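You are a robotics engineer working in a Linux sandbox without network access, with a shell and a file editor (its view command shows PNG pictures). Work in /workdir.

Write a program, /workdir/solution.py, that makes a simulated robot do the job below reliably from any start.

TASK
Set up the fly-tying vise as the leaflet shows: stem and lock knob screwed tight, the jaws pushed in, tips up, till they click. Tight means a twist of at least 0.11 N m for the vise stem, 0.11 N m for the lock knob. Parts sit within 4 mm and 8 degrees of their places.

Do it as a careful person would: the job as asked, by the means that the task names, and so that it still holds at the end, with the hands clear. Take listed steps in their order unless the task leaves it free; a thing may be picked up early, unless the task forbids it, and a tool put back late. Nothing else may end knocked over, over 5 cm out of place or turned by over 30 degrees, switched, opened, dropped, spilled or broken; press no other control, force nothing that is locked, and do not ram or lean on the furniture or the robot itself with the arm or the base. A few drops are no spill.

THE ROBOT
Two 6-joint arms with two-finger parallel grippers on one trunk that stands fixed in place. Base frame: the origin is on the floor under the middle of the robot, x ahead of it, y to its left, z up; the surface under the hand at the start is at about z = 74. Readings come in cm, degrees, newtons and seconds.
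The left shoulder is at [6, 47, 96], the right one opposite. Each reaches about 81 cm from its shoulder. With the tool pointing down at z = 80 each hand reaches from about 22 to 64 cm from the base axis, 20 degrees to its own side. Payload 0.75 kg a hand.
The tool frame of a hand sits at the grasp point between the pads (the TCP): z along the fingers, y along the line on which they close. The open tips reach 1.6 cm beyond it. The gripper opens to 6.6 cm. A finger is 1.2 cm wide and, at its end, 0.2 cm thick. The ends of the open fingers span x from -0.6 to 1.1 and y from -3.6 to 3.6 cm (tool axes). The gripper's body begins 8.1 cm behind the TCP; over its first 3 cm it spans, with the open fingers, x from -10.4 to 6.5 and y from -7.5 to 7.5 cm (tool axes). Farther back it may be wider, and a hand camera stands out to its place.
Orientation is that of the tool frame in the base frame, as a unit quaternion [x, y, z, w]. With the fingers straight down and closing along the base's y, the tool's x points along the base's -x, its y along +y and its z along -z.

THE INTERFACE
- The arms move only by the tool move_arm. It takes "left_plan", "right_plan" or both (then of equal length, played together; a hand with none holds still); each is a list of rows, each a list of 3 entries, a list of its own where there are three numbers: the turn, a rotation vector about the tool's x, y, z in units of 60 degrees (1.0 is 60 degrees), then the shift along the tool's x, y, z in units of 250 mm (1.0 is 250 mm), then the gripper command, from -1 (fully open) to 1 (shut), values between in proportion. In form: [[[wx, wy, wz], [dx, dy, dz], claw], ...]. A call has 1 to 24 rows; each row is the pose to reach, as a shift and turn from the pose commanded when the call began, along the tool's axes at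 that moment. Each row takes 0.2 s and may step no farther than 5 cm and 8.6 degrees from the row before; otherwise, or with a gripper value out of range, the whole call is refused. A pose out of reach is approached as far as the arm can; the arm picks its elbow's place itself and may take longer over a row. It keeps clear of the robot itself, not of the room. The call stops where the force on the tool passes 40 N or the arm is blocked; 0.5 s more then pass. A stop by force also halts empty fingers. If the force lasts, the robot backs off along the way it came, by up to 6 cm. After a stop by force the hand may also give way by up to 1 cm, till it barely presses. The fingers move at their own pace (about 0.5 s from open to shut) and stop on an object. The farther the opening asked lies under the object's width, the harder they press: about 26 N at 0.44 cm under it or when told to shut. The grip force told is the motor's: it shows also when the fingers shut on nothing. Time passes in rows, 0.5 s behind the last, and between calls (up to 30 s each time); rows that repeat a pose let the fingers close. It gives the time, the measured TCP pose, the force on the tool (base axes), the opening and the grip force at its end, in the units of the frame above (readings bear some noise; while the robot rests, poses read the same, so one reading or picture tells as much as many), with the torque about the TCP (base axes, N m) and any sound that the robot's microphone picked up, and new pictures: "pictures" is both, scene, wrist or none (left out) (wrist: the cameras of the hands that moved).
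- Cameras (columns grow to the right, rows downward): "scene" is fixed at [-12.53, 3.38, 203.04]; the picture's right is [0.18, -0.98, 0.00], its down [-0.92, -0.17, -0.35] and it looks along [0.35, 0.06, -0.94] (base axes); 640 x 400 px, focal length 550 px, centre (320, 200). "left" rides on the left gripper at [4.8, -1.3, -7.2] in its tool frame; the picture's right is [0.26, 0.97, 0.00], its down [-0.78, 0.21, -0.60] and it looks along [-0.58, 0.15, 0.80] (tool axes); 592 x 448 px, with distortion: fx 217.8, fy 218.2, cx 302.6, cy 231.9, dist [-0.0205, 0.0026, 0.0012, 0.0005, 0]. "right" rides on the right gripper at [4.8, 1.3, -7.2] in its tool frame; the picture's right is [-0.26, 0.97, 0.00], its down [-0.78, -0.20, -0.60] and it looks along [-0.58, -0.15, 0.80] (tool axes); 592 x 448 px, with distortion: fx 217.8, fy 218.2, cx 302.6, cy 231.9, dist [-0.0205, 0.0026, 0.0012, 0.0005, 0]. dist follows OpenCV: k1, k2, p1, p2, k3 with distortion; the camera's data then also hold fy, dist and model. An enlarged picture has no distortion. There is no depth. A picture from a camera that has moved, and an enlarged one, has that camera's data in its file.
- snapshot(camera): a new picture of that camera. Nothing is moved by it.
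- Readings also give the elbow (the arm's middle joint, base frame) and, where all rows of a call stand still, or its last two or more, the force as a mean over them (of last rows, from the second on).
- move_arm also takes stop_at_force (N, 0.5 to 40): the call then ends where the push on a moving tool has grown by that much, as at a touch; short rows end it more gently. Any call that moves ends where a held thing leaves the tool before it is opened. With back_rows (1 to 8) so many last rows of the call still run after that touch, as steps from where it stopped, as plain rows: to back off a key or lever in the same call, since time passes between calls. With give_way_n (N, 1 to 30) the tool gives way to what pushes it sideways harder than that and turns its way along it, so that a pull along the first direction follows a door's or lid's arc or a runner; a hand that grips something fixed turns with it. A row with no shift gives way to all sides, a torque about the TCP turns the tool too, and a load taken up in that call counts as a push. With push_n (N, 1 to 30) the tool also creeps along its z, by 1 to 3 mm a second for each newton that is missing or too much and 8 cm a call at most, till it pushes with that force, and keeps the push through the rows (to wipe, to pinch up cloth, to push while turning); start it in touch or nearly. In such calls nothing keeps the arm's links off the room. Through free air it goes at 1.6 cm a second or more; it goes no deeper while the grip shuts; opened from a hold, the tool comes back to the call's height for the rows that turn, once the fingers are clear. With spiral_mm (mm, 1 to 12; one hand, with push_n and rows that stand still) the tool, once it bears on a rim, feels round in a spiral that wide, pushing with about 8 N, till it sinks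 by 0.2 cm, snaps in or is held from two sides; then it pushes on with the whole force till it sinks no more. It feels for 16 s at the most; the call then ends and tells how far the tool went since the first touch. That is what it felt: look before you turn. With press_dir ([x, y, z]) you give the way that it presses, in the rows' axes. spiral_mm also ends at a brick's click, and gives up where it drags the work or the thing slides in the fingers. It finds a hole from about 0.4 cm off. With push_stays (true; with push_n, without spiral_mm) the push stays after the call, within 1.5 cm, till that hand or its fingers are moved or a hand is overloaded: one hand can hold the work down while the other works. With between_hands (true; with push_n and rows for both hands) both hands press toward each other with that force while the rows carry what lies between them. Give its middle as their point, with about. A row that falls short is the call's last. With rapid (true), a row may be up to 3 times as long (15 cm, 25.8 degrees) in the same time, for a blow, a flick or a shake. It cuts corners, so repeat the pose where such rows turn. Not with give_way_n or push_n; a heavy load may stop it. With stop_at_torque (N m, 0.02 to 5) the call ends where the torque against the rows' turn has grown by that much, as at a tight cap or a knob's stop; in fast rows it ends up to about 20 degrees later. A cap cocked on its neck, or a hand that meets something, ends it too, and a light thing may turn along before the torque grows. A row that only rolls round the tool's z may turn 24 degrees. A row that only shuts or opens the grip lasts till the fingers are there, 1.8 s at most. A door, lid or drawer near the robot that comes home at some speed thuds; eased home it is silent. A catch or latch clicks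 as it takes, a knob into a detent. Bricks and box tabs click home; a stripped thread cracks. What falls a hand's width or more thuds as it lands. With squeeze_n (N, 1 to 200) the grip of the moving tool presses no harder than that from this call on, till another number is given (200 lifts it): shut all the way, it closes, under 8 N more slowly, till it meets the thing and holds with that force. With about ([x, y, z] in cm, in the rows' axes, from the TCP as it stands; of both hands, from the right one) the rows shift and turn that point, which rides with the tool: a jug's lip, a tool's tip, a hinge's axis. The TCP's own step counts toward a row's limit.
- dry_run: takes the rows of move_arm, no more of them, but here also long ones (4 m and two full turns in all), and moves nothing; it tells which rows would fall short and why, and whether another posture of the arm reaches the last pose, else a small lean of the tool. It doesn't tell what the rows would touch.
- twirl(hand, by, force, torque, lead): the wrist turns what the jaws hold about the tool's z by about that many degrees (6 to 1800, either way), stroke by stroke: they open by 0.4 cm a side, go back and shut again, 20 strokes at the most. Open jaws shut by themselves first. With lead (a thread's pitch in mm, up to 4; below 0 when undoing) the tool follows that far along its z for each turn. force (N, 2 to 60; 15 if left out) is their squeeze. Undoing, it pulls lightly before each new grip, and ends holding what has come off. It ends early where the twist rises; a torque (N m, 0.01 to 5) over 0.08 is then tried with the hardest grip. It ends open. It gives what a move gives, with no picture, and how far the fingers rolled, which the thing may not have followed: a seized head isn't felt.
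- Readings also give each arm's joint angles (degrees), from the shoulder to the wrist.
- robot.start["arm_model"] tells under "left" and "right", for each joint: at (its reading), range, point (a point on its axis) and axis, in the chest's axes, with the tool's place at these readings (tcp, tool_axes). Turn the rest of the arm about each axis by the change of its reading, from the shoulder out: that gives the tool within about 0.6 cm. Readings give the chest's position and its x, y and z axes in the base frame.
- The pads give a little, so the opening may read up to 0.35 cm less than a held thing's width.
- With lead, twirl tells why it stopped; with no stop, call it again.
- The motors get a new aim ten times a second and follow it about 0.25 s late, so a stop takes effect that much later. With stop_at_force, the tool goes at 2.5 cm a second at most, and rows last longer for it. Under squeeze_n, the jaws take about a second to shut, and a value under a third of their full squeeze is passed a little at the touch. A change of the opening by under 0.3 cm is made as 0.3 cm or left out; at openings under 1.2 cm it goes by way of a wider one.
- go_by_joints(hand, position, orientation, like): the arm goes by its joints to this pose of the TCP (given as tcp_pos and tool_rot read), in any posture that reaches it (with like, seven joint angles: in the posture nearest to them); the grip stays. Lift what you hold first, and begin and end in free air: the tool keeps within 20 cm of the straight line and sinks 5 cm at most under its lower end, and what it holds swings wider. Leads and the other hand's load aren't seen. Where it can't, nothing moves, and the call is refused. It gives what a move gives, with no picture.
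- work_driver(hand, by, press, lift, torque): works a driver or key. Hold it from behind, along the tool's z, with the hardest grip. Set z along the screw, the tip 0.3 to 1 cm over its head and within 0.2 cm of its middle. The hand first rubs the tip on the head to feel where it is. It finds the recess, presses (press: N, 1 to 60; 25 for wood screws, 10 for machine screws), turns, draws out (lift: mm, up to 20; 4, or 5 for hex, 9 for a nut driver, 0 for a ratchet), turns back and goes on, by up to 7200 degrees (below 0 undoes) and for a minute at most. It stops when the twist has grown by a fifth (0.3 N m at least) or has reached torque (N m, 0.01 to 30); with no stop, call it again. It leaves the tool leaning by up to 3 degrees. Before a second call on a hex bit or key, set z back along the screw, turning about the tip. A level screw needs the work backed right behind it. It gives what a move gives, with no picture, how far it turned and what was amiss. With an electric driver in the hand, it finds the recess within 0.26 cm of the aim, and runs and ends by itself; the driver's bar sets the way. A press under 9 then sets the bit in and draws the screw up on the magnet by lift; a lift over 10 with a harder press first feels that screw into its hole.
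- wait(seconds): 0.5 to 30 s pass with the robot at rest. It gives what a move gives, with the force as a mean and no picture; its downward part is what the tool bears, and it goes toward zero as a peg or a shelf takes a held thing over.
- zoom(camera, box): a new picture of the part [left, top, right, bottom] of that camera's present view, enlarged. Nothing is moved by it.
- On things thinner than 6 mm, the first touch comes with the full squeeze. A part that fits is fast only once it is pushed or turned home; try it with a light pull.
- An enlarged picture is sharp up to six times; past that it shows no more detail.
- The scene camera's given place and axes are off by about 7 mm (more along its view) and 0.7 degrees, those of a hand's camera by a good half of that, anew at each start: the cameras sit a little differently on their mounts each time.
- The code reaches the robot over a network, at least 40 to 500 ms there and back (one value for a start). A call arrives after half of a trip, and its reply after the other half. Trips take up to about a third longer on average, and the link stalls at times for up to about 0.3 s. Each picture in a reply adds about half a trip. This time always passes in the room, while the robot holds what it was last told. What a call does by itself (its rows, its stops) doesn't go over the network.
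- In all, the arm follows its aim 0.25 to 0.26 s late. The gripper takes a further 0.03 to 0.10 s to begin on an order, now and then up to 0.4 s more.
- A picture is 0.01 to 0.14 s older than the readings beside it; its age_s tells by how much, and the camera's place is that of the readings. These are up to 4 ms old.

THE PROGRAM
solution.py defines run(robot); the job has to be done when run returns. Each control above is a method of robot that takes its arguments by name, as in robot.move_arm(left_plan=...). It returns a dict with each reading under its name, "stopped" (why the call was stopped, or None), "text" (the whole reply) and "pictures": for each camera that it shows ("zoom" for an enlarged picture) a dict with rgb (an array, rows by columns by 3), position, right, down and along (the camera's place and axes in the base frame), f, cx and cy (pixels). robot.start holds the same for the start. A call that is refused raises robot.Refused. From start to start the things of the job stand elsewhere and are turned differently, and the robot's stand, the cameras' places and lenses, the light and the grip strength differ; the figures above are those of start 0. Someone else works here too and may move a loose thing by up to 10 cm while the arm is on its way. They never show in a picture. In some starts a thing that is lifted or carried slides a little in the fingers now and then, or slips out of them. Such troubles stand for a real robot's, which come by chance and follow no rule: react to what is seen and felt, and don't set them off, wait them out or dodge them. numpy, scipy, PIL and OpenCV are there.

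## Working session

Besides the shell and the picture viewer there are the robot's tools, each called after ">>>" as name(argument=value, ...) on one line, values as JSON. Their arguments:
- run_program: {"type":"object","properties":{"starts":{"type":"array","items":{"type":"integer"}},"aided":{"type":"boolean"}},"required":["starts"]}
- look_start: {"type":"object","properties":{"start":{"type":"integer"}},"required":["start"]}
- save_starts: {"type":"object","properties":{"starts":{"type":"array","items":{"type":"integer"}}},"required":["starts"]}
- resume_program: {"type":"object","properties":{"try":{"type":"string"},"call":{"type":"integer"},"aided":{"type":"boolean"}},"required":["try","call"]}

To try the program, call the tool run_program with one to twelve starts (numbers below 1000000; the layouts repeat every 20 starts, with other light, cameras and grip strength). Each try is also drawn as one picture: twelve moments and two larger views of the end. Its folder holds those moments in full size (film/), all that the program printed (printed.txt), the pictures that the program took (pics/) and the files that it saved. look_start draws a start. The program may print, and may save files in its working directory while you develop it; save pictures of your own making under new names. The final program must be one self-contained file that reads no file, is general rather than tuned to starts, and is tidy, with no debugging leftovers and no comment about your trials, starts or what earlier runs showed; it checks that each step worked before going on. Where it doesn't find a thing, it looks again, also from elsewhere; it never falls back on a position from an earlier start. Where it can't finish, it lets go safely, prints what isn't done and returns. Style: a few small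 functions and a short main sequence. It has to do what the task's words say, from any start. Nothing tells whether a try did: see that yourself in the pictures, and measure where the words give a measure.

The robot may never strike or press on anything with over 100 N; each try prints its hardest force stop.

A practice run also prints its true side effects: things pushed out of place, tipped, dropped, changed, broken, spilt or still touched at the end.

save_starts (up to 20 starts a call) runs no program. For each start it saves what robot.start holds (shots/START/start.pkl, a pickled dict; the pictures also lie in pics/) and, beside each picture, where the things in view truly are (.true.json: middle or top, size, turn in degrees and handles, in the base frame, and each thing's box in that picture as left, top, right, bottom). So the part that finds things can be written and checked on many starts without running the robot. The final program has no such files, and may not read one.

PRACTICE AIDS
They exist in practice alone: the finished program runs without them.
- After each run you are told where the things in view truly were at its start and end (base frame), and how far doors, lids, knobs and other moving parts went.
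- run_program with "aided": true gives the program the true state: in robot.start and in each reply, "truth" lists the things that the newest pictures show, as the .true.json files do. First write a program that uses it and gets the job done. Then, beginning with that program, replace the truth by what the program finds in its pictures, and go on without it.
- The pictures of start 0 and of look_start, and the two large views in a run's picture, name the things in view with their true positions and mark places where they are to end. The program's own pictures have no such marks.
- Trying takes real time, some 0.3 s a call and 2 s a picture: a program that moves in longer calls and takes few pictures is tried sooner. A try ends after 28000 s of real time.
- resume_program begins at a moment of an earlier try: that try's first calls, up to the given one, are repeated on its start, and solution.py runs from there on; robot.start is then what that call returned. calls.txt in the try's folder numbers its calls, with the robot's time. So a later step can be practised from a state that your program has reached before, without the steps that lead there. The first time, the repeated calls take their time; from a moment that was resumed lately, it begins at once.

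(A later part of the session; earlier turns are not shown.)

```bash
cd /workdir; cat src/head.py src/geo.py src/kin.py src/pic.py
```

```text
"""Sets up the fly-tying vise with two soft arms, guided by models of the parts fitted to the hand cameras' pictures."""

import itertools

import cv2
import numpy as np
from numpy.linalg import inv, norm
from scipy.spatial import ConvexHull
from scipy.spatial.transform import Rotation

# ---------------------------------------------------------------- geometry

X, Y, Z = np.eye(3)


def unit(v):
    return np.asarray(v, float) / np.linalg.norm(v)


def turn(axis, degrees):
    """The 4x4 pose of a turn about an axis through the origin."""
    return frame(np.zeros(3), Rotation.from_rotvec(unit(axis) * np.radians(degrees)).as_matrix())


def frame(position, axes=np.eye(3)):
    pose = np.eye(4)
    pose[:3, :3], pose[:3, 3] = axes, position
    return pose


def shift(x=0.0, y=0.0, z=0.0):
    return frame([x, y, z])


def apply(pose, points):
    return np.asarray(points) @ pose[:3, :3].T + pose[:3, 3]


def nudge(pose, twist):
    """A pose shifted by twist[:3] and turned about its own origin by twist[3:] (radians)."""
    return frame(pose[:3, 3] + twist[:3], Rotation.from_rotvec(twist[3:]).as_matrix() @ pose[:3, :3])


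def offset(start, goal):
    """The twist that nudges start onto goal."""
    return np.r_[goal[:3, 3] - start[:3, 3], Rotation.from_matrix(goal[:3, :3] @ start[:3, :3].T).as_rotvec()]


def heading(v):
    return np.degrees(np.arctan2(v[1], v[0]))


def angle(a, b):
    return np.degrees(np.arccos(np.clip(unit(a) @ unit(b), -1, 1)))


def wrap(degrees, period=360.0):
    return (degrees + period / 2) % period - period / 2


def aligning(a, b):
    """The least turn that takes direction a to direction b."""
    return frame(np.zeros(3), Rotation.align_vectors([b], [a])[0].as_matrix())


class Solid:
    """A convex piece. Its faces hide things and block the hand; its edges are sought in pictures."""

    def __init__(self, points, paint=None, creases=True):
        self.points, self.paint = np.asarray(points, float), paint
        hull = ConvexHull(self.points)
        self.planes = np.unique(hull.equations.round(4), axis=0)
        self.centre = (self.points.min(0) + self.points.max(0)) / 2
        self.radius = np.linalg.norm(self.points - self.centre, axis=1).max()
        face, corner = np.divmod(np.arange(hull.neighbors.size), 3)
        other = hull.neighbors.ravel()
        normals = hull.equations[face, :3], hull.equations[other, :3]
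        ends = [self.points[hull.simplices[face, (corner + k) % 3]] for k in (1, 2)]
        bend = (normals[0] * normals[1]).sum(1)
        real = (face < other) & (bend < 0.9999)
        self.edges = np.stack([*ends, *normals], axis=1)[real]
        self.sharp = (bend[real] < 0.85) & creases

    def mark(self, outline, normal):
        """Adds a closed line drawn on one face, such as the rim of a hole."""
        normals = np.tile(normal, (len(outline), 1))
        lines = np.stack([outline, np.roll(outline, 1, 0), normals, normals], axis=1)
        self.edges = np.concatenate([self.edges, lines])
        self.sharp = np.r_[self.sharp, np.ones(len(lines), bool)]
        return self

    def gap(self, points):
        return (points @ self.planes[:, :3].T + self.planes[:, 3]).max(-1)

    def hides(self, eye, points):
        """Which of the points lie behind this solid as seen from the eye."""
        rays, middle = points - eye, self.centre - eye
        along = np.clip(rays @ middle / (rays * rays).sum(1), 0, 1)
        near = np.linalg.norm(rays * along[:, None] - middle, axis=1) < self.radius
        height = self.planes[:, :3] @ eye + self.planes[:, 3] + 0.015
        slope = rays[near] @ self.planes[:, :3].T + 1e-12
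        meet = -height / slope
        enter = np.where(slope < 0, meet, 0).max(1, initial=0)
        near[near] = enter < np.where(slope > 0, meet, 1).min(1, initial=1)
        return near


def circle(radius, z, x=0.0, sides=28):
    a = np.arange(sides) * 2 * np.pi / sides
    radius *= 1 + 3.3 / sides ** 2
    return np.c_[x + radius * np.cos(a), radius * np.sin(a), np.full(sides, z)]


def square(half, z):
    return np.array([[half, half, z], [-half, half, z], [-half, -half, z], [half, -half, z]])


def drum(radius, low, high, chamfer=0.0, x=0.0):
    """The corners of an upright cylinder with chamfered rims."""
    rings = {(radius - chamfer, low), (radius, low + chamfer), (radius, high - chamfer), (radius - chamfer, high)}
    return np.vstack([circle(r, z, x) for r, z in sorted(rings)])


def rod(start, end, radius, end_radius=None):
    axis = np.subtract(end, start)
    rings = [circle(radius, 0, sides=14), circle(end_radius or radius, np.linalg.norm(axis), sides=14)]
    return apply(frame(start) @ aligning(Z, axis), np.vstack(rings))


def block(xs, ys, zs, bevel=0.0):
    """The corners of a box with bevelled edges."""
    corners = np.array(list(itertools.product(xs, ys, zs)), float)
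    inward = np.sign(corners.mean(0) - corners) * bevel
    return np.unique(np.vstack([corners + inward * (1 - axis) for axis in np.eye(3)]), axis=0)


# ---------------------------------------------------------------- the arms' kinematics

UPPER_ARM, FOREARM, HAND, ELBOW_SET = 30.594, 30.0, 20.0, 11.31
HANDED = {"left": -1, "right": 1}
LOWEST, HIGHEST = np.array([-170, -100, 14, -170, -100, -170]), np.array([170, 68, 170, 170, 121, 170])


def spin(axis, degrees):
    """Turn matrices about the y (1) or z (2) axis for any array of angles."""
    cos, sin = np.cos(np.radians(degrees)), np.sin(np.radians(degrees))
    a, b = (axis + 1) % 3, (axis + 2) % 3
    matrix = np.zeros(np.shape(cos) + (3, 3))
    matrix[..., axis, axis], matrix[..., a, a], matrix[..., b, b] = 1, cos, cos
    matrix[..., a, b], matrix[..., b, a] = -sin, sin
    return matrix


def shoulder(side):
    return np.array([6.0, -47.0 * HANDED[side], 96.0])


def hand_pose(side, joints):
    """The tool poses for joint angles (..., 6)."""
    q, sign = np.moveaxis(joints, -1, 0), HANDED[side]
    waist = spin(2, sign * q[0])
    upper, fore = waist @ spin(1, q[1] + ELBOW_SET), waist @ spin(1, q[1] + q[2])
    pose = np.zeros(np.shape(q[0]) + (4, 4))
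    pose[..., :3, :3], pose[..., 3, 3] = fore @ spin(2, sign * q[3]) @ spin(1, q[4]) @ spin(2, sign * q[5]), 1
    pose[..., :3, 3] = shoulder(side) + UPPER_ARM * upper[..., 2] + FOREARM * fore[..., 2] + HAND * pose[..., :3, 2]
    return pose


def joint_angles(side, poses, wrist):
    """The joint angles for tool poses (..., 4, 4), with the wrist bent down (1) or up (-1)."""
    sign, out = HANDED[side], np.moveaxis(poses[..., :3, 3] - HAND * poses[..., :3, 2] - shoulder(side), -1, 0)
    span, pitch = norm(out, axis=0), np.degrees(np.arctan2(np.hypot(out[0], out[1]), out[2]))
    at_shoulder, at_wrist = [np.degrees(np.arccos(np.clip((a * a + span ** 2 - b * b) / (2 * a * span), -1, 1)))
                             for a, b in ((UPPER_ARM, FOREARM), (FOREARM, UPPER_ARM))]
    rest = np.swapaxes(spin(2, heading(out)) @ spin(1, pitch + at_wrist), -1, -2) @ poses[..., :3, :3]
    return np.stack([sign * heading(out), pitch - at_shoulder - ELBOW_SET, at_shoulder + at_wrist + ELBOW_SET,
                     sign * heading([wrist * rest[..., 0, 2], wrist * rest[..., 1, 2]]),
                     wrist * np.degrees(np.arccos(np.clip(rest[..., 2, 2], -1, 1))),
                     sign * heading([-wrist * rest[..., 2, 0], wrist * rest[..., 2, 1]])], axis=-1)


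def leverage(side, joints):
    """How far the hand's weight sinks for a turn of each joint, in half metres a radian."""
    poses = hand_pose(side, joints[..., None, :] + np.vstack([np.zeros(6), np.eye(6) * 0.1]))
    heights = poses[..., 2, 3] - 11 * poses[..., 2, 2]
    return (heights[..., :1] - heights[..., 1:]) / np.radians(0.1) / 50


# ---------------------------------------------------------------- pictures

class Picture:
    """An undistorted picture of a hand's camera, with its edges made ready for matching."""

    def __init__(self, side, data):
        self.side, self.rgb = side, data["rgb"]
        self.f, self.centre = data["f"], np.array([data["cx"], data["cy"]]) - 0.5
        self.size = np.array(self.rgb.shape[1::-1])
        self.tone = cv2.GaussianBlur(np.log(self.rgb.astype(np.float32) + 30), (0, 0), 0.9)
        self.slopes = np.dstack([cv2.Scharr(self.tone, -1, dx, 1 - dx, scale=1 / 32) for dx in (1, 0)])
        self.distances = self.edge_distances()

    def edge_distances(self):
        """For each of twelve directions, the distance of every pixel from an edge that faces that way."""
        gx, gy = np.split(self.slopes, 2, axis=2)
        xx, yy, xy = (gx * gx).mean(2), (gy * gy).mean(2), (gx * gy).mean(2)
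        facing, strength = np.arctan2(2 * xy, xx - yy) / 2, np.sqrt(np.hypot(xx - yy, 2 * xy)) * 4000
        ridges = cv2.Canny(*[(strength * f(facing)).astype(np.int16) for f in (np.cos, np.sin)], 50, 90, L2gradient=True)
        apart = [np.abs(wrap(np.degrees(facing) - 15 * k, 180)) for k in range(12)]
        return np.array([cv2.distanceTransform(np.uint8((ridges == 0) | (a > 19)), cv2.DIST_L2, 3) for a in apart])

    def pixels(self, seen):
        return self.centre + self.f * seen[..., :2] / np.maximum(seen[..., 2:], 0.1)

    def rays(self, pixels):
        flat = (np.asarray(pixels) - self.centre) / self.f
        return np.concatenate([flat, np.ones_like(flat[..., :1])], axis=-1)

    def inside(self, pixels, margin=3):
        return ((pixels > margin) & (pixels < self.size - 1 - margin)).all(-1)

    def edge_distance(self, pixels, normals):
        way = np.round(np.degrees(np.arctan2(normals[:, 1], normals[:, 0])) / 15).astype(int) % 12
        at = np.clip(np.round(pixels), 0, self.size - 1).astype(int)
        return np.where(self.inside(pixels, 0), self.distances[way, at[..., 1], at[..., 0]], 99)

    def crossings(self, pixels, normals, reach):
        """Offsets and weights of the edges that a short line across each outline point meets."""
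        steps, tangents = np.arange(-reach - 1, reach + 2), normals[:, ::-1] * [-1, 1]
        lines = pixels[:, None] + steps[:, None] * normals[:, None]
        slopes = sum(sample(self.slopes, lines + k * tangents[:, None]) for k in (-1.5, 0, 1.5)) / 3
        across, along = [norm(slopes[..., :3] * d[:, :1, None] + slopes[..., 3:] * d[:, 1:, None], axis=2)
                         for d in (normals, tangents)]
        before, here, after = across[:, :-2], across[:, 1:-1], across[:, 2:]
        clear = np.maximum(here - 2 * along[:, 1:-1], 0) * (here > before) * (here >= after)
        places = steps[1:-1] + np.clip((after - before) / (2 * (2 * here - before - after) + 1e-9), -1, 1)
        return places, clear ** 2 / (clear ** 2 + 0.03 ** 2) * (0.4 + 0.6 * here / (here.max(1, keepdims=True) + 1e-9))


def sample(image, pixels):
    pixels = pixels.astype(np.float32)
    layers = [cv2.remap(np.ascontiguousarray(image[..., k:k + 3]), pixels, None, cv2.INTER_LINEAR,
                        borderMode=cv2.BORDER_REPLICATE) for k in range(0, image.shape[2], 3)]
    return np.concatenate(layers, axis=-1)
```

```bash
cd /workdir; cat src/est.py src/world.py
```

```text
# ---------------------------------------------------------------- what the robot believes

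class Belief:
    """A Kalman filter over named poses and parameter vectors."""

    def __init__(self):
        self.value, self.span, self.cov = {}, {}, np.zeros((0, 0))

    def reset(self, name, value, spread):
        """Gives an entry a new value with these standard deviations, unrelated to all other entries."""
        if name not in self.span:
            self.span[name] = slice(len(self.cov), len(self.cov) + len(spread))
            self.cov = np.pad(self.cov, (0, len(spread)))
        self.value[name] = value
        self.cov[self.span[name]] = self.cov[:, self.span[name]] = 0
        self.loosen(name, spread)

    def loosen(self, name, spread):
        self.cov[self.span[name], self.span[name]] += np.diag(np.square(spread))

    def moved(self, step):
        return {name: nudge(v, step[self.span[name]]) if v.ndim == 2 else v + step[self.span[name]]
                for name, v in self.value.items()}

    def slope(self, pose_of, names):
        """How the twist of a pose worked out from the named entries changes with all entries."""
        now, slope = pose_of(self.value), np.zeros((6, len(self.cov)))
        for name in names:
            v, span = self.value[name], self.span[name]
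            for k, step in enumerate(np.eye(span.stop - span.start) * 1e-4):
                changed = {**self.value, name: nudge(v, step) if v.ndim == 2 else v + step}
                slope[:, span.start + k] = offset(now, pose_of(changed)) / 1e-4
        return slope

    def root(self):
        powers, ways = np.linalg.eigh(self.cov)
        return ways * np.sqrt(np.maximum(powers, 0))


def doubt(cm, degrees, cm_z=None, degrees_z=None):
    """Standard deviations for a twist."""
    return np.r_[cm, cm, cm if cm_z is None else cm_z,
                 np.radians([degrees, degrees, degrees if degrees_z is None else degrees_z])]


def outline(picture, seen_as, solids, blockers, spacing):
    """Points (camera frame) on the visible edges of a thing, and the edges' normals in the picture."""
    edges, sharp = np.concatenate([s.edges for s in solids]), np.concatenate([s.sharp for s in solids])
    facing = (edges[:, 2:] * (inv(seen_as)[:3, 3] - edges[:, :1])).sum(2) > 0
    ends = apply(seen_as, edges[(facing[:, 0] != facing[:, 1]) | (facing[:, 0] & sharp), :2])
    ends = ends[(ends[..., 2] > 1.5).all(1)]
    runs = np.diff(picture.pixels(ends), axis=1)[:, 0]
    lengths = norm(runs, axis=1) + 1e-9
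    marks = np.arange(spacing / 2, lengths.sum(), spacing)
    which = np.searchsorted(np.cumsum(lengths), marks)
    back = (np.cumsum(lengths)[which] - marks) / lengths[which]
    points = ends[which, 1] + back[:, None] * (ends[which, 0] - ends[which, 1])
    normals = (runs / lengths[:, None])[which, ::-1] * [-1, 1]
    shown = picture.inside(picture.pixels(points))
    shown[shown] = ~hidden(points[shown], blockers)
    return points[shown], normals[shown]


def hidden(points, blockers):
    covered = np.zeros(len(points), bool)
    for pose, solids in blockers:
        back = inv(pose)
        local = apply(back, points)
        for solid in solids:
            covered |= solid.hides(back[:3, 3], local)
    return covered


def pixel_slopes(picture, points, origin):
    """How the pixels of points move with a twist about this origin (all in the camera frame)."""
    by_shift = np.zeros((len(points), 2, 3))
    by_shift[:, :, :2], by_shift[:, :, 2] = np.eye(2), -points[:, :2] / points[:, 2:]
    by_shift *= picture.f / points[:, 2, None, None]
    return np.concatenate([by_shift, np.cross((points - origin)[:, None], by_shift)], axis=2)


def search(views, rng):
    """The step, in standard deviations, that lays the outlines best on the pictures' edges."""
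    views = [(p, u[::len(u) // 120 + 1], n[::len(u) // 120 + 1], s[::len(u) // 120 + 1]) for p, u, n, s, _ in views]
    across = np.concatenate([np.einsum("ni,nij->nj", n, s) for _, _, n, s in views])
    _, swing, ways = np.linalg.svd(across / np.sqrt(len(across)), full_matrices=False)
    swing, ways = swing[:8], ways[:8]
    best, slack = np.zeros((1, len(swing))), max(swing[0], 1.6)
    for count in (3000, 1500, 1000, 1000, 800, 800):
        spread = np.minimum(slack / swing, 1) * (1.3 if len(best) == 1 else 0.8)
        tries = np.vstack([best, best[rng.integers(len(best), size=count)] + rng.normal(size=(count, len(swing))) * spread])
        slack = max(slack * 0.45, 1.2)
        misses = np.hstack([p.edge_distance(u + np.moveaxis(s @ ways.T @ tries.T, 2, 0), n) for p, u, n, s in views])
        cost = np.minimum(misses / (slack + 1.3), 1).mean(1) + 0.004 * (tries ** 2).sum(1)
        best = tries[np.argsort(cost)[:count // 40]]
        if slack == 1.2 and count < 1500:
            break
    return best[0] @ ways


def refine(views, so_far, reach):
    """Fits the outlines to nearby edges: a further step, the information gained, and the share that fits."""
    rows, places, weights, noise = [], [], [], []
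    for picture, pixels, normals, slopes, depth in views:
        place, weight = picture.crossings(pixels, normals, reach)
        rows.append(np.einsum("ni,nij->nj", normals, slopes))
        places.append(place)
        weights.append(weight)
        noise.append(np.hypot(0.5, 0.012 * picture.f / depth))
    rows, places, weights, noise = [np.concatenate(a) for a in (rows, places, weights, noise)]
    worth, step = min(1, 40 * len(views) / len(rows)), np.zeros(len(so_far))
    for blur in np.linspace(reach / 3, 0, 6).tolist() + [0, 0]:
        miss = places - (rows @ step)[:, None]
        match = weights * np.exp(-0.5 * (miss / (1.3 * noise[:, None] + blur)) ** 2)
        trust = match.sum(1) / (match.sum(1) + 0.15)
        aim = (match * places).sum(1) / (match.sum(1) + 1e-12)
        weighted = rows.T * (worth * trust / noise ** 2)
        information = weighted @ rows + np.eye(len(step))
        step = np.linalg.solve(information, weighted @ aim - so_far)
    return step, information, (match.max(1) > 0.25).mean()


class World(Belief):
    """The poses of all things and the errors of both arms, kept up to date from pictures."""

    def __init__(self):
        super().__init__()
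        self.parent, self.joints, self.shapes = {}, {}, dict(SHAPES)
        self.rng = np.random.default_rng(0)

    def add_hand(self, side, mount):
        self.reset(side + " errors", np.zeros(12), [1.5, 2.0, 2.0, 3.5, 2.5, 3.0, 0, 0.5, 0.7, 2.0, 2.0, 0])
        self.reset(side + " camera", mount, doubt(0.3, 0.5))
        self.parent[side + " camera"] = side

    def hand_read(self, side, joints, gap):
        """Takes a new reading; what the error model misses is allowed to change with the distance moved."""
        keep = np.exp(-np.abs(joints - self.joints.get(side, np.inf)).max() / 25)
        if side not in self.span:
            self.reset(side, np.zeros(6), np.zeros(6))
        self.value[side] = self.value[side] * keep
        self.cov[self.span[side]] *= keep
        self.cov[:, self.span[side]] *= keep
        self.loosen(side, doubt(0.12, 0.25) * np.sqrt(1 - keep ** 2))
        self.joints[side], self.shapes[side] = joints, hand_shape(side, round(gap, 2))

    def joint_errors(self, side, joints, value=None):
        errors = (value or self.value)[side + " errors"]
        return errors[:6] + errors[6:] * leverage(side, joints)

    def pose(self, name, value=None):
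        value = value or self.value
        if name in self.joints:
            joints = self.joints[name]
            return nudge(hand_pose(name, joints + self.joint_errors(name, joints, value)), value[name])
        return self.pose(self.parent[name], value) @ value[name] if self.parent[name] else value[name]

    def chain(self, name):
        """The entries that a pose depends on."""
        if name in self.joints:
            return {name, name + " errors"}
        return {name} | (self.chain(self.parent[name]) if self.parent[name] else set())

    def put(self, name, pose, spread, parent=None):
        """Says where a thing is (base frame) and what it moves with from now on."""
        self.reset(name, inv(self.pose(parent)) @ pose if parent else pose, spread)
        self.parent[name] = parent

    def things(self):
        return [name for name in self.shapes if name in self.parent or name in self.joints]

    def scenery(self, side, value=None):
        eye = inv(self.pose(side + " camera", value))
        return {name: (eye @ self.pose(name, value), self.shapes[name]) for name in self.things()}

    def view(self, picture, name, value, slope, spacing=5):
        """A thing's outline in a picture: pixels, normals, their slopes by the filter's entries, and depths."""
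        scenery = self.scenery(picture.side, value)
        seen_as, solids = scenery[name]
        points, normals = outline(picture, seen_as, [s for s in solids if s.paint], scenery.values(), spacing)
        return picture, picture.pixels(points), normals, pixel_slopes(picture, points, seen_as[:3, 3]) @ slope, points[:, 2]

    def fit(self, pictures, name, least=0.55):
        """Fits a thing to pictures of the present pose. Gives the share of its outline found, None if out of view."""
        root = self.root()
        slopes = [self.slope(lambda v: inv(self.pose(p.side + " camera", v)) @ self.pose(name, v),
                             self.chain(name) | self.chain(p.side + " camera")) @ root for p in pictures]
        steps, share = np.zeros(len(root)), None
        for reach in (None, 7, 4, 3):
            views = [self.view(p, name, self.moved(root @ steps), s) for p, s in zip(pictures, slopes)]
            views = [v for v in views if len(v[1]) >= 12]
            if not views:
                return None
            if reach is None:
                steps = search(views, self.rng)
            else:
                step, information, share = refine(views, steps, reach)
                steps = steps + step
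        if share >= least:
            self.value, self.cov = self.moved(root @ steps), root @ inv(information) @ root.T
        return share
```

```bash
cd /workdir; cat shapes_dev.py dimfit.py dev0.py
```

```text
import functools
D=dict(ph=1.7,pl=0.1,pb=0.1,br=1.3,bc=0.15,bh=0.4,
 sk0=1.0,sk1=3.2,skr=1.05,ssr=0.6,ss1=14.2,sq=0.4,sq1=16.4,st=0.29,hr=1.35,
 dr=1.2,db=0.7,dx=5.3,dh=1.4,di=2.9,dw=0.5,dah=1.0,df=0.3,
 vb=0.65,vc=0.05,
 cr=1.15,ch=2.0,cb=0.7,cz=1.2,cx=11.0,cr2=0.2,cx2=12.9,cz2=3.8,cy=0.9,cz3=4.7,cx3=12.9,
 hb=1.1,hn=3.5,hnw=1.0,hh=0.45,hs=0.45,hur=0.8,hux=-2.1,hcx=-2.7,hcy=-3.5,hcr=0.25,hhx=-4.4,hhr=0.45,hcz=1.1,
 kr=1.17,kn=0.8,kz=0.5,kh=0.33,
 js=0.4,jx0=2.2,jx1=5.8,jw=0.8,jz0=-0.9,jz1=0.9,jl0=2.8,jl1=5.4,jlw=0.3,jlz=1.2,jlz1=1.2,jtw=0.55,jt0=-0.6,jt1=0.6,jtz=1.9,jte=0.12,jtz0=1.6,jmx=7.5,jmz=0.2,jmw=0.4,
 fx0=-0.25,fx1=0.72,fy=0.0,ft=0.2,fbx0=-2.1,fbx1=2.4,fby=0.6,fbt=2.6,fbxo=2.4,
 lx=19.0,lt=0.3,lz=0.2,bt=0.8,bt2=0.8)
def make(D):
    d=type('D',(),D)
    S={}
    S['pedestal']=[Solid(block((-3.5,11.5),(-5.5,5.5),(d.pl,d.ph),d.pb),'green',False),Solid(drum(d.br,d.ph-0.2,2.8,d.bc),'steel').mark(circle(d.bh,2.8),Z)]
    S['stem']=[Solid(drum(0.39,0,d.sk0,0.07),'steel',False),Solid(drum(d.skr,d.sk0,d.sk1),'steel'),Solid(drum(d.ssr,d.sk1,d.ss1),'steel'),
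               Solid(block((-d.sq,d.sq),(-d.sq,d.sq),(d.ss1,d.sq1)),'steel'),Solid(drum(d.st,d.sq1-0.1,17.6,0.07),'steel',False)]
    S['dish']=[Solid(drum(d.dr,0,2),'white').mark(circle(d.db,2),Z).mark(circle(d.db,0),-Z),Solid(drum(3.2,0,d.dh,0,d.dx),'white').mark(circle(d.di,d.dh,d.dx),Z),
               Solid(block((1,2.2),(-d.dw,d.dw),(0,d.dah)),'white')]
    S['sleeve']=[Solid(drum(0.9,0,6.5,d.vc),'brass',False).mark(circle(d.vb,6.5),Z).mark(circle(d.vb,0),-Z)]
    S['cradle']=[Solid(drum(d.cr,0,d.ch,0.05),'black',False).mark(circle(d.cb,d.ch),Z).mark(circle(d.cb,0),-Z),Solid(rod((1.1,0,d.cz),(d.cx,0,d.cz),d.cr2),'steel',False),
                 Solid(rod((d.cx,0,d.cz),(d.cx2,0,d.cz2),d.cr2),'steel',False)]+[Solid(rod((d.cx2,0,d.cz2),(d.cx3,s*d.cy,d.cz3),0.17),'steel',False) for s in (1,-1)]
    along=shift(z=1.1)@turn(Y,90)
    S['head']=[Solid(block((-d.hb,d.hb),(-d.hb,d.hb),(0,2.2)),'blue').mark(square(d.hh,2.2),Z).mark(square(d.hh,0),-Z),
               Solid(block((d.hb,d.hn),(-d.hnw,d.hnw),(1.1-d.hnw,1.1+d.hnw)),'blue').mark(apply(along,square(d.hs,d.hn)),X),
               Solid(apply(along,drum(d.hur,d.hux,-1.0,0.08)),'brass',False),Solid(rod((d.hcx,0,1.1),(d.hcx,d.hcy,d.hcz),d.hcr),'steel',False),
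               Solid(rod((d.hcx-0.1,d.hcy,d.hcz),(d.hhx,d.hcy,d.hcz),d.hhr),'black',False)]
    S['knob']=[Solid(drum(d.kr,d.kz,1.5,0.08),'brass',False).mark(circle(d.kh,1.5),Z),Solid(drum(d.kn,0,d.kz),'brass').mark(circle(d.kh,0),-Z)]
    S['jaws']=[Solid(block((d.jx0,d.jx1),(-d.jw,d.jw),(d.jz0,d.jz1),0.08),'black',False),Solid(block((0,d.jx0),(-d.js,d.js),(-d.js,d.js)),'steel'),
               Solid([(x,s*d.jlw,z) for s in (1,-1) for x,z in ((d.jl0,d.jz1),(d.jl1,d.jz1),(d.jl0,d.jlz),(d.jl1,d.jlz1))],'brass'),
               Solid([(x,s*y,z) for s in (1,-1) for x,y,z in ((d.jx1,d.jtw,d.jt0),(d.jx1,d.jtw,d.jt1),(9.2,d.jte,d.jtz),(9.2,d.jte,d.jtz0),(d.jmx,d.jmw,d.jmz))],'steel',False)]
    S['stem board']=[Solid(block((-9,9),(-8,8),(0,d.bt)),'brown'),Solid(apply(shift(5,4),drum(d.hr,d.bt,2.0)),'brown')]
    S['jaws board']=[Solid(block((-10.5,10.5),(-9.5,9.5),(0,d.bt2)),'brown')]
    S['leaflet']=[Solid([(x,y,z) for y in (21,-21) for x,z in ((0,d.lz),(d.lt,0),(d.lx,26.5),(d.lx+d.lt,26.3))],'white',False)]
    return S
def make_hand(D,side,gap):
    d=type('D',(),D); out=[]
    for s in (1,-1):
        flip=lambda p:(np.array(p)+[0,gap/2,0])*[1,s,1]
        out.append(Solid(flip([(d.fx0,d.fy,1.6),(d.fx1,d.fy,1.6),(d.fx0,d.fy+d.ft,1.6),(d.fx1,d.fy+d.ft,1.6),(d.fbx0,d.fby,-4.5),(d.fbx1,d.fby,-4.5),(d.fbx0,d.fbt,-4.5),(d.fbxo,d.fbt,-4.5)]),'black',False))
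        out.append(Solid(flip(block((-2.7,3.1),(d.fby-0.05,3.3),(-8.2,-4.0),0.5))))
    return out
SHAPES=make(D)
@functools.lru_cache(64)
def hand_shape(side,gap): return make_hand(D,side,gap)
exec(open('/workdir/dev0.py').read())
for f in ('src/kin.py','src/pic.py','src/est.py','shapes_dev.py','src/world.py'): exec(open('/workdir/'+f).read())
import os,sys
from scipy.spatial import cKDTree
if os.path.exists('v/dims.json'): D.update(json.load(open('v/dims.json')))
NAMES={'vise pedestal':'pedestal','clippings dish':'dish','spacer sleeve':'sleeve','bobbin cradle':'cradle','rotary head':'head','vise stem':'stem','lock knob':'knob','vise jaws':'jaws','leaflet':'leaflet','vise stem board':'stem board','vise jaws board':'jaws board'}
def init_pose(n,t,s):
    c=shift(*t['centre']); y=turn(Z,t['yaw'])
    if n=='pedestal': return c@y@turn(Z,180)@shift(-4,0,-1.4)
    if n=='dish': return c@y@turn(Z,180)@shift(-3.65,0,-1)
    if n=='sleeve': return c@shift(z=-3.25)
    if n=='cradle': return c@y@turn(Y,-t['tilt'])@turn(Z,180)@shift(-6,0,-2.4)
    if n=='head': return c@y@shift(0.45,1.45,-1.1)
    if n=='stem': return c@y@shift(z=-8.8)
    if n=='knob': return c@(turn(Z,t['yaw'])@turn(X,90) if t['tilt']>45 else np.eye(4))@shift(z=-0.75)
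    if n=='jaws': return c@y@shift(-4.6,0,-0.5)
    if n=='leaflet': return c@y@turn(Z,90)@shift(-9.65,0,-13.3)
    return shift(*t['centre'][:2],74)@y
def Hof(r,h): return frame(r[h+'_tcp_pos'],Rotation.from_quat(r[h+'_tool_rot']).as_matrix())
def dataset(run,s):
    st=pickle.load(open(f'shots/{s}/start.pkl','rb')); M={h:inv(Hof(st,h))@campose(st['pictures'][h]) for h in HANDED}; out=[]
    if os.path.exists(f'runs/{run}/log.pkl'):
        for tag,r in pickle.load(open(f'runs/{run}/log.pkl','rb'))[1:]:
            if tag=='hand': continue
            d=r['pictures']['zoom']; a=r['arm']; h=min(HANDED,key=lambda h:norm(Hof(a,h)[:3,3]-d['position']))
            out.append((h,joint_angles(h,Hof(a,h),np.sign(a[h+'_joint angles'][5])),a[h+'_finger_gap'],d))
    else:
        fs=sorted(glob.glob(f'runs/{run}/pics/*zoom.png')); sides=[l.split()[0] for l in open(f'runs/{run}/printed.txt') if ' dt ' in l]
        for f,h in list(zip(fs,sides))[::3]:
            d=loadpic(f); H=campose(d)@inv(M[h]); q=joint_angles(h,H,1)
            if abs(q[3])>103: q=joint_angles(h,H,-1)
            out.append((h,q,6.6,d))
    return M,out
KEYS=list(D)
def verts(solids): return np.concatenate([s.edges[:,:2].reshape(-1,3) for s in solids if s.paint])
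@functools.lru_cache(None)
def dim_fields(name,gap):
    mk=(lambda DD:make_hand(DD,name,gap)) if name in HANDED else (lambda DD:make(DD)[name])
    S0=[s for s in mk(D) if s.paint]; F=[]
    for k in KEYS:
        S1=[s for s in (mk({**D,k:D[k]+0.004}) if name in HANDED else PERT[k][name]) if s.paint]; f=[]
        for a,b in zip(S0,S1):
            va,vb=verts([a]),verts([b]); f.append((vb[cKDTree(vb).query(va)[1]]-va)/0.004)
        F.append(np.concatenate(f))
    F=np.stack(F,-1); F[np.abs(F)>3]=0
    return verts(S0).reshape(-1,2,3),F.reshape(-1,2,3,len(KEYS))
class DW(World):
    """dims enter linearly: the outline is shifted by the field"""
    def fit(self,pictures,name,least=0.55):
        self.R=self.root()[self.span['dims']]; return super().fit(pictures,name,least)
    def view(self,picture,name,value,slope,spacing=5):
        p,u,n,s,z=super().view(picture,name,value,slope,spacing)
        if len(u)==0: return p,u,n,s,z
        rel=self.scenery(picture.side,value)[name][0]; P=p.rays(u)*z[:,None]; Lc=apply(inv(rel),P)
        E,F=dim_fields(name,self.gap[name] if name in HANDED else 0); a=E[:,0]; d=E[:,1]-a
        t=np.clip(((Lc[:,None]-a)*d).sum(2)/((d*d).sum(1)+1e-12),0,1); i=norm(a+t[...,None]*d-Lc[:,None],axis=2).argmin(1); t=t[np.arange(len(i)),i][:,None,None]
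        f=pixel_slopes(p,P,rel[:3,3])[:,:,:3]@rel[:3,:3]@(F[i,0]*(1-t)+F[i,1]*t)
        return p,u+f@value['dims'],n,(s+f@self.R if s.shape[2]==self.R.shape[1] else s),z
def draw(W,pic,k=2):
    im=cv2.resize(pic.rgb,None,fx=k,fy=k,interpolation=cv2.INTER_CUBIC)
    for n in W.things():
        for u in W.view(pic,n,W.value,np.zeros((6,1)),3)[1]: cv2.circle(im,tuple(int(x) for x in np.round((u+0.5)*k-0.5)),1,(255,0,0),-1)
    return im
if __name__=='__main__':
    SHAPES=make(D); PERT={k:make({**D,k:D[k]+0.004}) for k in KEYS}
    sd=float(sys.argv[1]); dv=np.zeros(len(KEYS)); dc=np.diag([(sd*(5 if k in('lx','fby','fbt','fbx0','fbx1','fbxo','cx','cx2','cx3','cz2','ss1','sk1') else 1))**2 for k in KEYS])
    for s,runs in ((11,['004_start11','005_start11']),(12,['005_start12']),(6,['004_start6','003_start6'])):
        W=DW(); W.gap={}; T=truth0(s); W.reset('dims',dv,np.zeros(len(KEYS))); W.cov[:]=dc
        for tn,n in NAMES.items():
            flat=doubt(0.05,0.01,0.003,0.4)
            W.put(n,init_pose(n,T[tn],s),flat if n in('pedestal','stem board','jaws board') else doubt(0.4,0.01,0.003,.5) if n=='leaflet' else doubt(0.2,3,0.15,2) if n in('cradle','knob') else doubt(0.15,0.05,0.1 if n=='jaws' else 0.01,1))
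        for run in runs:
            M,data=dataset(run,s)
            for k,(h,q,gap,d) in enumerate(data):
                if h+' camera' not in W.span: W.add_hand(h,M[h])
                for o in HANDED:
                    if o!=h: W.joints.pop(o,None)
                W.hand_read(h,q,gap); W.gap[h]=round(gap,2); pic=Picture(h,d)
                order=[h,'pedestal','stem board','jaws board','leaflet']+([] if pic.f<300 else ['stem','dish','head','sleeve','knob','cradle','jaws'])
                res={n:W.fit([pic],n,0.45) for n in order}
                if pic.f>300:
                    Image.fromarray(draw(W,pic)).save(f'v/o_{run}_{k:02d}.png')
                if len(sys.argv)>2: print(run,k,h,int(pic.f),' '.join('%s %.2f'%(n,r) for n,r in res.items() if r is not None),W.value[h][:3],np.degrees(W.value[h][3:]))
        dv=W.value['dims']; dc=W.cov[W.span['dims'],W.span['dims']].copy()
        for h in HANDED:
            if h+' camera' in W.span: print(s,h,W.value[h+' errors'],offset(M[h],W.value[h+' camera'])*[1,1,1,57,57,57])
    new={k:round(D[k]+dv[i],3) for i,k in enumerate(KEYS)}
    print(' '.join('%s=%.2f(%+.2f,%.0f)'%(k,new[k],dv[i],100*dc[i,i]**.5) for i,k in enumerate(KEYS)))
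    json.dump(new,open('v/dims.json','w'))
exec(open('/workdir/src/head.py').read()); exec(open('/workdir/src/geo.py').read())
import json,glob,pickle,time
from PIL import Image
np.set_printoptions(precision=2, suppress=True, linewidth=170)
def loadpic(f):
    d=json.load(open(f[:-4]+'.json')); d['rgb']=np.array(Image.open(f).convert('RGB')); return d
def campose(d):
    return frame(d['position'],Rotation.from_matrix(np.c_[d['right'],d['down'],d['along']]).as_matrix())
def truth0(s):
    T={}
    for c in ('scene','left','right'):
        for t in json.load(open(f'/workdir/shots/{s%20}/pics/000_{c}.true.json'))['things']: T[t['name']]=t
    return T
```

```bash
cd /workdir; ls v | head -150; cat v/dims.json; cat runs/003_start6/printed.txt | head -40; ls runs/003_start6/pics | head -100
```

```text
a.png
b.png
c.png
cal11.pkl
cal6.pkl
d1.png
d3.png
d50.png
dims.json
o_003_start6_00.png
o_003_start6_01.png
o_003_start6_02.png
o_003_start6_03.png
o_003_start6_04.png
o_003_start6_05.png
o_003_start6_06.png
o_003_start6_07.png
o_003_start6_08.png
o_003_start6_09.png
o_003_start6_10.png
o_003_start6_11.png
o_003_start6_12.png
o_003_start6_13.png
o_003_start6_14.png
o_003_start6_15.png
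o_003_start6_16.png
o_003_start6_17.png
o_003_start6_19.png
o_003_start6_20.png
o_003_start6_21.png
o_005_start11_06.png
o_005_start11_08.png
o_005_start11_10.png
o_005_start11_12.png
o_005_start11_14.png
o_005_start11_16.png
o_005_start11_18.png
o_005_start11_20.png
o_005_start11_22.png
o_005_start11_24.png
o_005_start11_26.png
o_005_start11_28.png
o_005_start11_30.png
o_005_start11_32.png
o_005_start11_34.png
o_005_start12_06.png
o_005_start12_08.png
o_005_start12_10.png
o_005_start12_12.png
o_005_start12_14.png
o_005_start12_16.png
o_005_start12_18.png
o_005_start12_20.png
o_005_start12_22.png
o_005_start12_24.png
o_005_start12_26.png
o_005_start12_28.png
sc0.png
sc1.png
sc2.png
sc3.png
{"ph": 1.631, "pl": 0.039, "pb": 0.317, "br": 1.379, "bc": 0.119, "bh": 0.389, "sk0": 0.931, "sk1": 2.948, "skr": 1.029, "ssr": 0.613, "ss1": 14.485, "sq": 0.405, "sq1": 16.357, "st": 0.266, "hr": 1.37, "dr": 1.1, "db": 0.613, "dx": 5.401, "dh": 1.362, "di": 2.901, "dw": 0.591, "dah": 0.904, "df": 0.3, "vb": 0.717, "vc": 0.079, "cr": 1.103, "ch": 1.841, "cb": 0.782, "cz": 1.109, "cx": 11.383, "cr2": 0.088, "cx2": 11.951, "cz2": 2.475, "cy": 0.876, "cz3": 4.643, "cx3": 12.526, "hb": 1.1, "hn": 3.5, "hnw": 1.0, "hh": 0.45, "hs": 0.45, "hur": 0.8, "hux": -2.1, "hcx": -2.697, "hcy": -3.619, "hcr": 0.002, "hhx": -4.448, "hhr": 0.152, "hcz": 1.484, "kr": 1.18, "kn": 0.786, "kz": 0.514, "kh": 0.305, "js": 0.121, "jx0": 1.978, "jx1": 5.835, "jw": 0.771, "jz0": -0.695, "jz1": 0.804, "jl0": 2.737, "jl1": 5.28, "jlw": 0.522, "jlz": 1.302, "jlz1": 0.956, "jtw": 0.625, "jt0": -0.491, "jt1": 0.776, "jtz": 1.983, "jte": -0.072, "jtz0": 1.638, "jmx": 7.576, "jmz": 0.499, "jmw": 0.564, "fx0": -0.206, "fx1": 0.798, "fy": 0.03, "ft": 0.149, "fbx0": -2.314, "fbx1": 1.717, "fby": 0.6, "fbt": 2.671, "fbxo":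 2.1, "lx": 14.621, "lt": 0.733, "lz": 0.471, "bt": 0.705, "bt2": 0.708}/workdir/runs/003_start6 ['.link', 'solution.py', 'printed.txt', 'pics'] True
[{'name': 'vise pedestal', 'centre': [37.7, 10.6, 75.4], 'size': [15.0, 11.0, 2.8], 'yaw': -14.0, 'tilt': 0, 'foot_top_z': [74.0, 76.8]}, {'name': 'clippings dish', 'centre': [38.5, 37.8, 75.8], 'size': [9.7, 6.4, 2.0], 'yaw': -104.0, 'tilt': 0, 'foot_top_z': [74.8, 76.8]}, {'name': 'spacer sleeve', 'centre': [42.3, -7.4, 78.0], 'size': [1.8, 1.8, 6.5], 'yaw': 61.0, 'tilt': 0, 'foot_top_z': [74.8, 81.3]}, {'name': 'bobbin cradle', 'centre': [32.3, 37.6, 77.2], 'size': [14.3, 2.3, 4.8], 'yaw': -104.0, 'tilt': 0, 'foot_top_z': [74.8, 79.6]}, {'name': 'rotary head', 'centre': [35.9, -11.3, 75.9], 'size': [2.2, 5.1, 7.9], 'yaw': 75.0, 'tilt': 90, 'foot_top_z': [74.8, 77.0]}, {'name': 'vise stem', 'centre': [43.0, -19.5, 83.8], 'size': [2.2, 2.2, 17.6], 'yaw': -90.0, 'tilt': 0, 'foot_top_z': [75.0, 92.6]}, {'name': 'lock knob', 'centre': [36.6, -21.1, 75.5], 'size': [2.4, 2.4, 1.5], 'yaw': 7.0, 'tilt': 0, 'foot_top_z': [74.8, 76.3]}, {'name': 'vise jaws', 'centre': [44.0, 34.0, 77.2], 'size': [2.8, 1.6, 9.2], 'yaw': 67.0, 'tilt': 90, 'foot_top_z': [75.8, 78.6]}, {'name': 'vise stem board', 'centre': [39.0, -14.5, 75.0], 'size': [18.0, 16.0, 2.0], 'yaw': -90.0, 'tilt': 0, 'foot_top_z': [74.0, 76.0]}, {'name': 'leaflet', 'centre': [63.3, 4.3, 87.3], 'size': [42.0, 19.3, 26.5], 'yaw': -90.0, 'tilt': 0, 'foot_top_z': [74.0, 100.5]}, {'name': 'vise jaws board', 'centre': [38.3, 36.0, 74.9], 'size': [21.0, 19.0, 1.8], 'yaw': -104.0, 'tilt': 0, 'foot_top_z': [74.0, 75.8]}]
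time_s: 1.6
left_tcp_pos: [33.69, 11.04, 101.61]
left_tool_rot: [0.001, 1.0, 0.01, -0.005]
left_contact_force: [1.4, -1.4, 1.2]
left_wrist_torque: [0.01, 0.01, 0.0]
left_finger_gap: 6.6
left_grip_force: 0.1
left_joint angles: [52.5, 19.9, 0.0, 71.2, -0.2, 90.1, 52.3]
left_elbow: [15.61, 34.39, 122.21]
right_tcp_pos: [29.98, -27.79, 107.86]
right_tool_rot: [0.002, 1.0, 0.001, 0.001]
right_contact_force: [1.3, 2.5, -0.2]
right_wrist_torque: [0.01, -0.04, -0.04]
right_finger_gap: 6.6
right_grip_force: 0.0
right_joint angles: [38.7, -9.9, 0.0, 97.5, 0.1, 92.3, 38.8]
right_elbow: [6.61, -46.48, 126.6]
right joints allow a turn about the tool's z of: [130.0, -210.0]
chest position: [0.01, -0.01, 96.0]
chest axes: [[1.0, 0.0, 0.0], [0.0, 1.0, 0.0], [0.0, 0.0, 1.0]]
{'stopped': None, 'time_s': 1.6, 'left_tcp_pos': [33.69, 11.04, 101.61], 'left_tool_rot': [0.001, 1.0, 0.01, -0.005], 'left_contact_force': [1.4, -1.4, 1.2], 'left_wrist_torque': [0.01, 0.01, 0.0], 'left_finger_gap': 6.6, 'left_grip_force': 0.1, 'left_joint angles': [52.5, 19.9, 0.0, 71.2, -0.2, 90.1, 52.3], 'left_elbow': [15.61, 34.39, 122.21], 'right_tcp_pos': [29.98, -27.79, 107.86], 'right_tool_rot': [0.002, 1.0, 0.001, 0.001], 'right_contact_force': [1.3, 2.5, -0.2], 'right_wrist_torque': [0.01, -0.04, -0.04], 'right_finger_gap': 6.6, 'right_grip_force': 0.0, 'right_joint angles': [38.7, -9.9, 0.0, 97.5, 0.1, 92.3, 38.8], 'right_elbow': [6.61, -46.48, 126.6], "right joints allow a turn about the tool's z of": [130.0, -210.0], 'chest position': [0.01, -0.01, 96.0], 'chest axes': [[1.0, 0.0, 0.0], [0.0, 1.0, 0.0], [0.0, 0.0, 1.0]], 'truth': [{'name': 'vise pedestal', 'centre': [37.7, 10.6, 75.4], 'size': [15.0, 11.0, 2.8], 'yaw': -14.0, 'tilt': 0, 'foot_top_z': [74.0, 76.8]}, {'name': 'clippings dish', 'centre': [38.5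, 37.8, 75.8], 'size': [9.7, 6.4, 2.0], 'yaw': -104.0, 'tilt': 0, 'foot_top_z': [74.8, 76.8]}, {'name': 'spacer sleeve', 'centre': [42.3, -7.4, 78.0], 'size': [1.8, 1.8, 6.5], 'yaw': 61.0, 'tilt': 0, 'foot_top_z': [74.8, 81.3]}, {'name': 'bobbin cradle', 'centre': [32.3, 37.6, 77.2], 'size': [14.3, 2.3, 4.8], 'yaw': -104.0, 'tilt': 0, 'foot_top_z': [74.8, 79.6]}, {'name': 'rotary head', 'centre': [35.9, -11.3, 75.9], 'size': [2.2, 5.1, 7.9], 'yaw': 75.0, 'tilt': 90, 'foot_top_z': [74.8, 77.0]}, {'name': 'vise stem', 'centre': [43.0, -19.5, 83.8], 'size': [2.2, 2.2, 17.6], 'yaw': -90.0, 'tilt': 0, 'foot_top_z': [75.0, 92.6]}, {'name': 'lock knob', 'centre': [36.6, -21.1, 75.5], 'size': [2.4, 2.4, 1.5], 'yaw': 7.0, 'tilt': 0, 'foot_top_z': [74.8, 76.3]}, {'name': 'vise jaws', 'centre': [44.0, 34.0, 77.2], 'size': [2.8, 1.6, 9.2], 'yaw': 67.0, 'tilt': 90, 'foot_top_z': [75.8, 78.6]}, {'name': 'leaflet', 'centre': [63.3, 4.3, 87.3], 'size': [42.0, 19.3, 26.5], 'yaw': -90.0, 'tilt': 0, 'foot_top_z': [74.0, 100.5]}, {'name': 'vise stem board', 'centre': [39.0, -14.5, 75.0], 'size': [18.0, 16.0, 2.0], 'yaw': -90.0, 'tilt': 0, 'foot_top_z': [74.0, 76.0]}, {'name': 'vise jaws board', 'centre': [38.3, 36.0, 74.9], 'size': [21.0, 19.0, 1.8], 'yaw': -104.0, 'tilt': 0, 'foot_top_z': [74.0, 75.8]}], 'pictures': {}}
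look [63.6 14.3 93.3] 0 45 err [-0.19 -0.24 -0.15] [-0.12  0.59 -0.3 ] [ 44.6  18.3   0.   78.5 -36.8  54.3  58.5] [ 1.  -1.3  0.7]
look [63.6 -5.7 93.3] -10 45 err [ 0.25  2.07 -0.07] [0.26 0.33 1.66] [ 54.   55.2   0.   13.6 -30.9  78.5  42.7] [-0.6  0.4  0.3]
look [57.  14.3 81.3] 0 45 err [-0.44  1.67 -0.5 ] [-0.14  0.18  0.94] [ 50.1  16.    0.  107.6 -57.7  40.2  91.6] [ 1.9 -2.   0.2]
look [56.45 -5.7  80.3 ] -10 45 err [0.01 2.24 0.08] [ 0.01 -0.06  1.56] [ 60.7  38.6   0.   70.  -46.5  50.5  76.2] [-1.3  3.5 -0.4]
look [37.7 10.6 75.4] 0 0 err [-0.5   2.23  0.16] [-0.23  0.23  1.03] [45.  29.5  0.  88.8  0.4 61.8 45.8] [-2.   3.1  0.4]
look [37.7 10.6 75.4] -20 45 err [-0.12  1.52 -0.11] [-0.27 -0.39  1.23] [ 66.3  14.2   0.  133.9 -94.   31.7 132.2] [ 1.4 -1.1 -1.2]
look [38.5 37.8 75.8] 0 0 err [-1.38  1.37 -0.15] [-0.92 -0.11  1.03] [ 10.8   8.8   0.  122.1   1.2  48.8  10.9] [-2.2 -0.1  0.2]
look [38.5 37.8 75.8] -20 45 err [1.52 0.39 0.05] [ 1.37 12.67  5.73] [  5.9  -9.5   0.  156.1  77.6   6.6 -83.2] [ 2.2 -1.   0.2]
look [44.  34.  77.2] 0 0 err [ 1.8   2.53 -3.23] [ 1.26 12.98  6.43] [11.5 32.1  0.  88.7  2.2 72.2 17. ] [-3.2  0.1  0.7]
look [44.  34.  77.2] -20 45 err [ 1.89  1.07 -1.54] [ 1.35 13.3   6.04] [ 12.    1.1   0.  143.5  40.6   4.8 -40.6] [ 2.8 -1.  -1.8]
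look [32.3 37.6 77.2] 0 0 err [ 1.7   0.82 -0.49] [ 1.15 12.75  5.63] [ 12.4  10.5   0.  118.2   2.5  64.   16.7] [-2.9  0.5 -1.6]
look [32.3 37.6 77.2] -20 45 err [ 1.98 -0.07  1.34] [ 0.8  12.81  6.24] [ 12.  -30.    0.  163.8  13.   14.1 -12.3] [ 1.9 -1.9  0.1]
look [ 35.9 -11.3  75.9] 0 0 err [-0.15 -0.18  0.1 ] [-0.11  0.23 -0.11] [49.6 19.4  0.  82.3  0.1 78.6 49.6] [-1.8 -1.9  0.7]
look [ 36.6 -21.1  75.5] 0 0 err [ 0.12  0.29 -0.22] [-0.23  0.46 -0.11] [39.6  9.1  0.  98.7  0.1 72.7 39.7] [ 1.7  2.3 -0.1]
look [42.3 -7.4 78. ] 0 0 err [ 0.11 -0.23 -0.14] [-0.11  0.23 -0.11] [46.8 35.6  0.  52.2  0.1 92.5 46.8] [-2.9 -3.6 -1.5]
look [ 43.  -19.5  91.8] 0 0 err [ 0.02  0.22 -0.68] [-0.34  0.8  -0.23] [34.1 23.5  0.  71.3  0.2 86.1 34.4] [2.8 1.8 1.1]
look [ 43.  -19.5  91.8] 30 60 err [-0.09  0.16  0.54] [ 0.92 -0.05  0.22] [  40.   -11.2    0.   140.6 -139.2   12.6  145.4] [ 0.4 -0.1  0.8]
000_left.json
000_left.png
000_right.json
000_right.png
000_scene.json
000_scene.png
003_zoom.json
003_zoom.png
006_zoom.json
006_zoom.png
008_zoom.json
008_zoom.png
011_zoom.json
011_zoom.png
012_zoom.json
012_zoom.png
016_zoom.json
016_zoom.png
018_zoom.json
018_zoom.png
022_zoom.json
022_zoom.png
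024_zoom.json
024_zoom.png
028_zoom.json
028_zoom.png
030_zoom.json
030_zoom.png
034_zoom.json
034_zoom.png
036_zoom.json
036_zoom.png
041_zoom.json
041_zoom.png
043_zoom.json
043_zoom.png
046_zoom.json
046_zoom.png
048_zoom.json
048_zoom.png
052_zoom.json
052_zoom.png
053_zoom.json
053_zoom.png
054_zoom.json
054_zoom.png
055_zoom.json
055_zoom.png
056_zoom.json
056_zoom.png
```

View /workdir/start0/pics/000_scene.png

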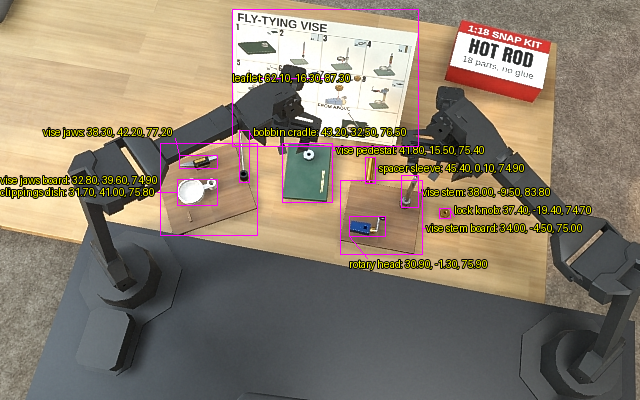

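```bash
cd /workdir; cat sheet.py; python3 sheet.py v/a.png 4 0.4 v/o_003_start6_{04,05,06,07,08,09,10,11,12,13,14,15,16,17,19,20}.png; python3 -c "
from PIL import Image
print(Image.open('v/a.png').size)"
```

```text
import sys,glob
from PIL import Image, ImageDraw
def sheet(fs,out,cols=3,scale=1.0):
    ims=[Image.open(f).convert('RGB') for f in fs]
    w=int(max(i.width for i in ims)*scale); h=int(max(i.height for i in ims)*scale)
    rows=(len(ims)+cols-1)//cols
    S=Image.new('RGB',(w*min(cols,len(ims)),h*rows))
    for k,(i,f) in enumerate(zip(ims,fs)):
        i=i.resize((int(i.width*scale),int(i.height*scale)),Image.LANCZOS)
        ImageDraw.Draw(i).text((3,3),f.split('/')[-1],fill=(255,0,255))
        S.paste(i,((k%cols)*w,(k//cols)*h))
    S.save(out)
if __name__=='__main__':
    sheet(sys.argv[4:],sys.argv[1],int(sys.argv[2]),float(sys.argv[3]))
(1892, 1440)
```

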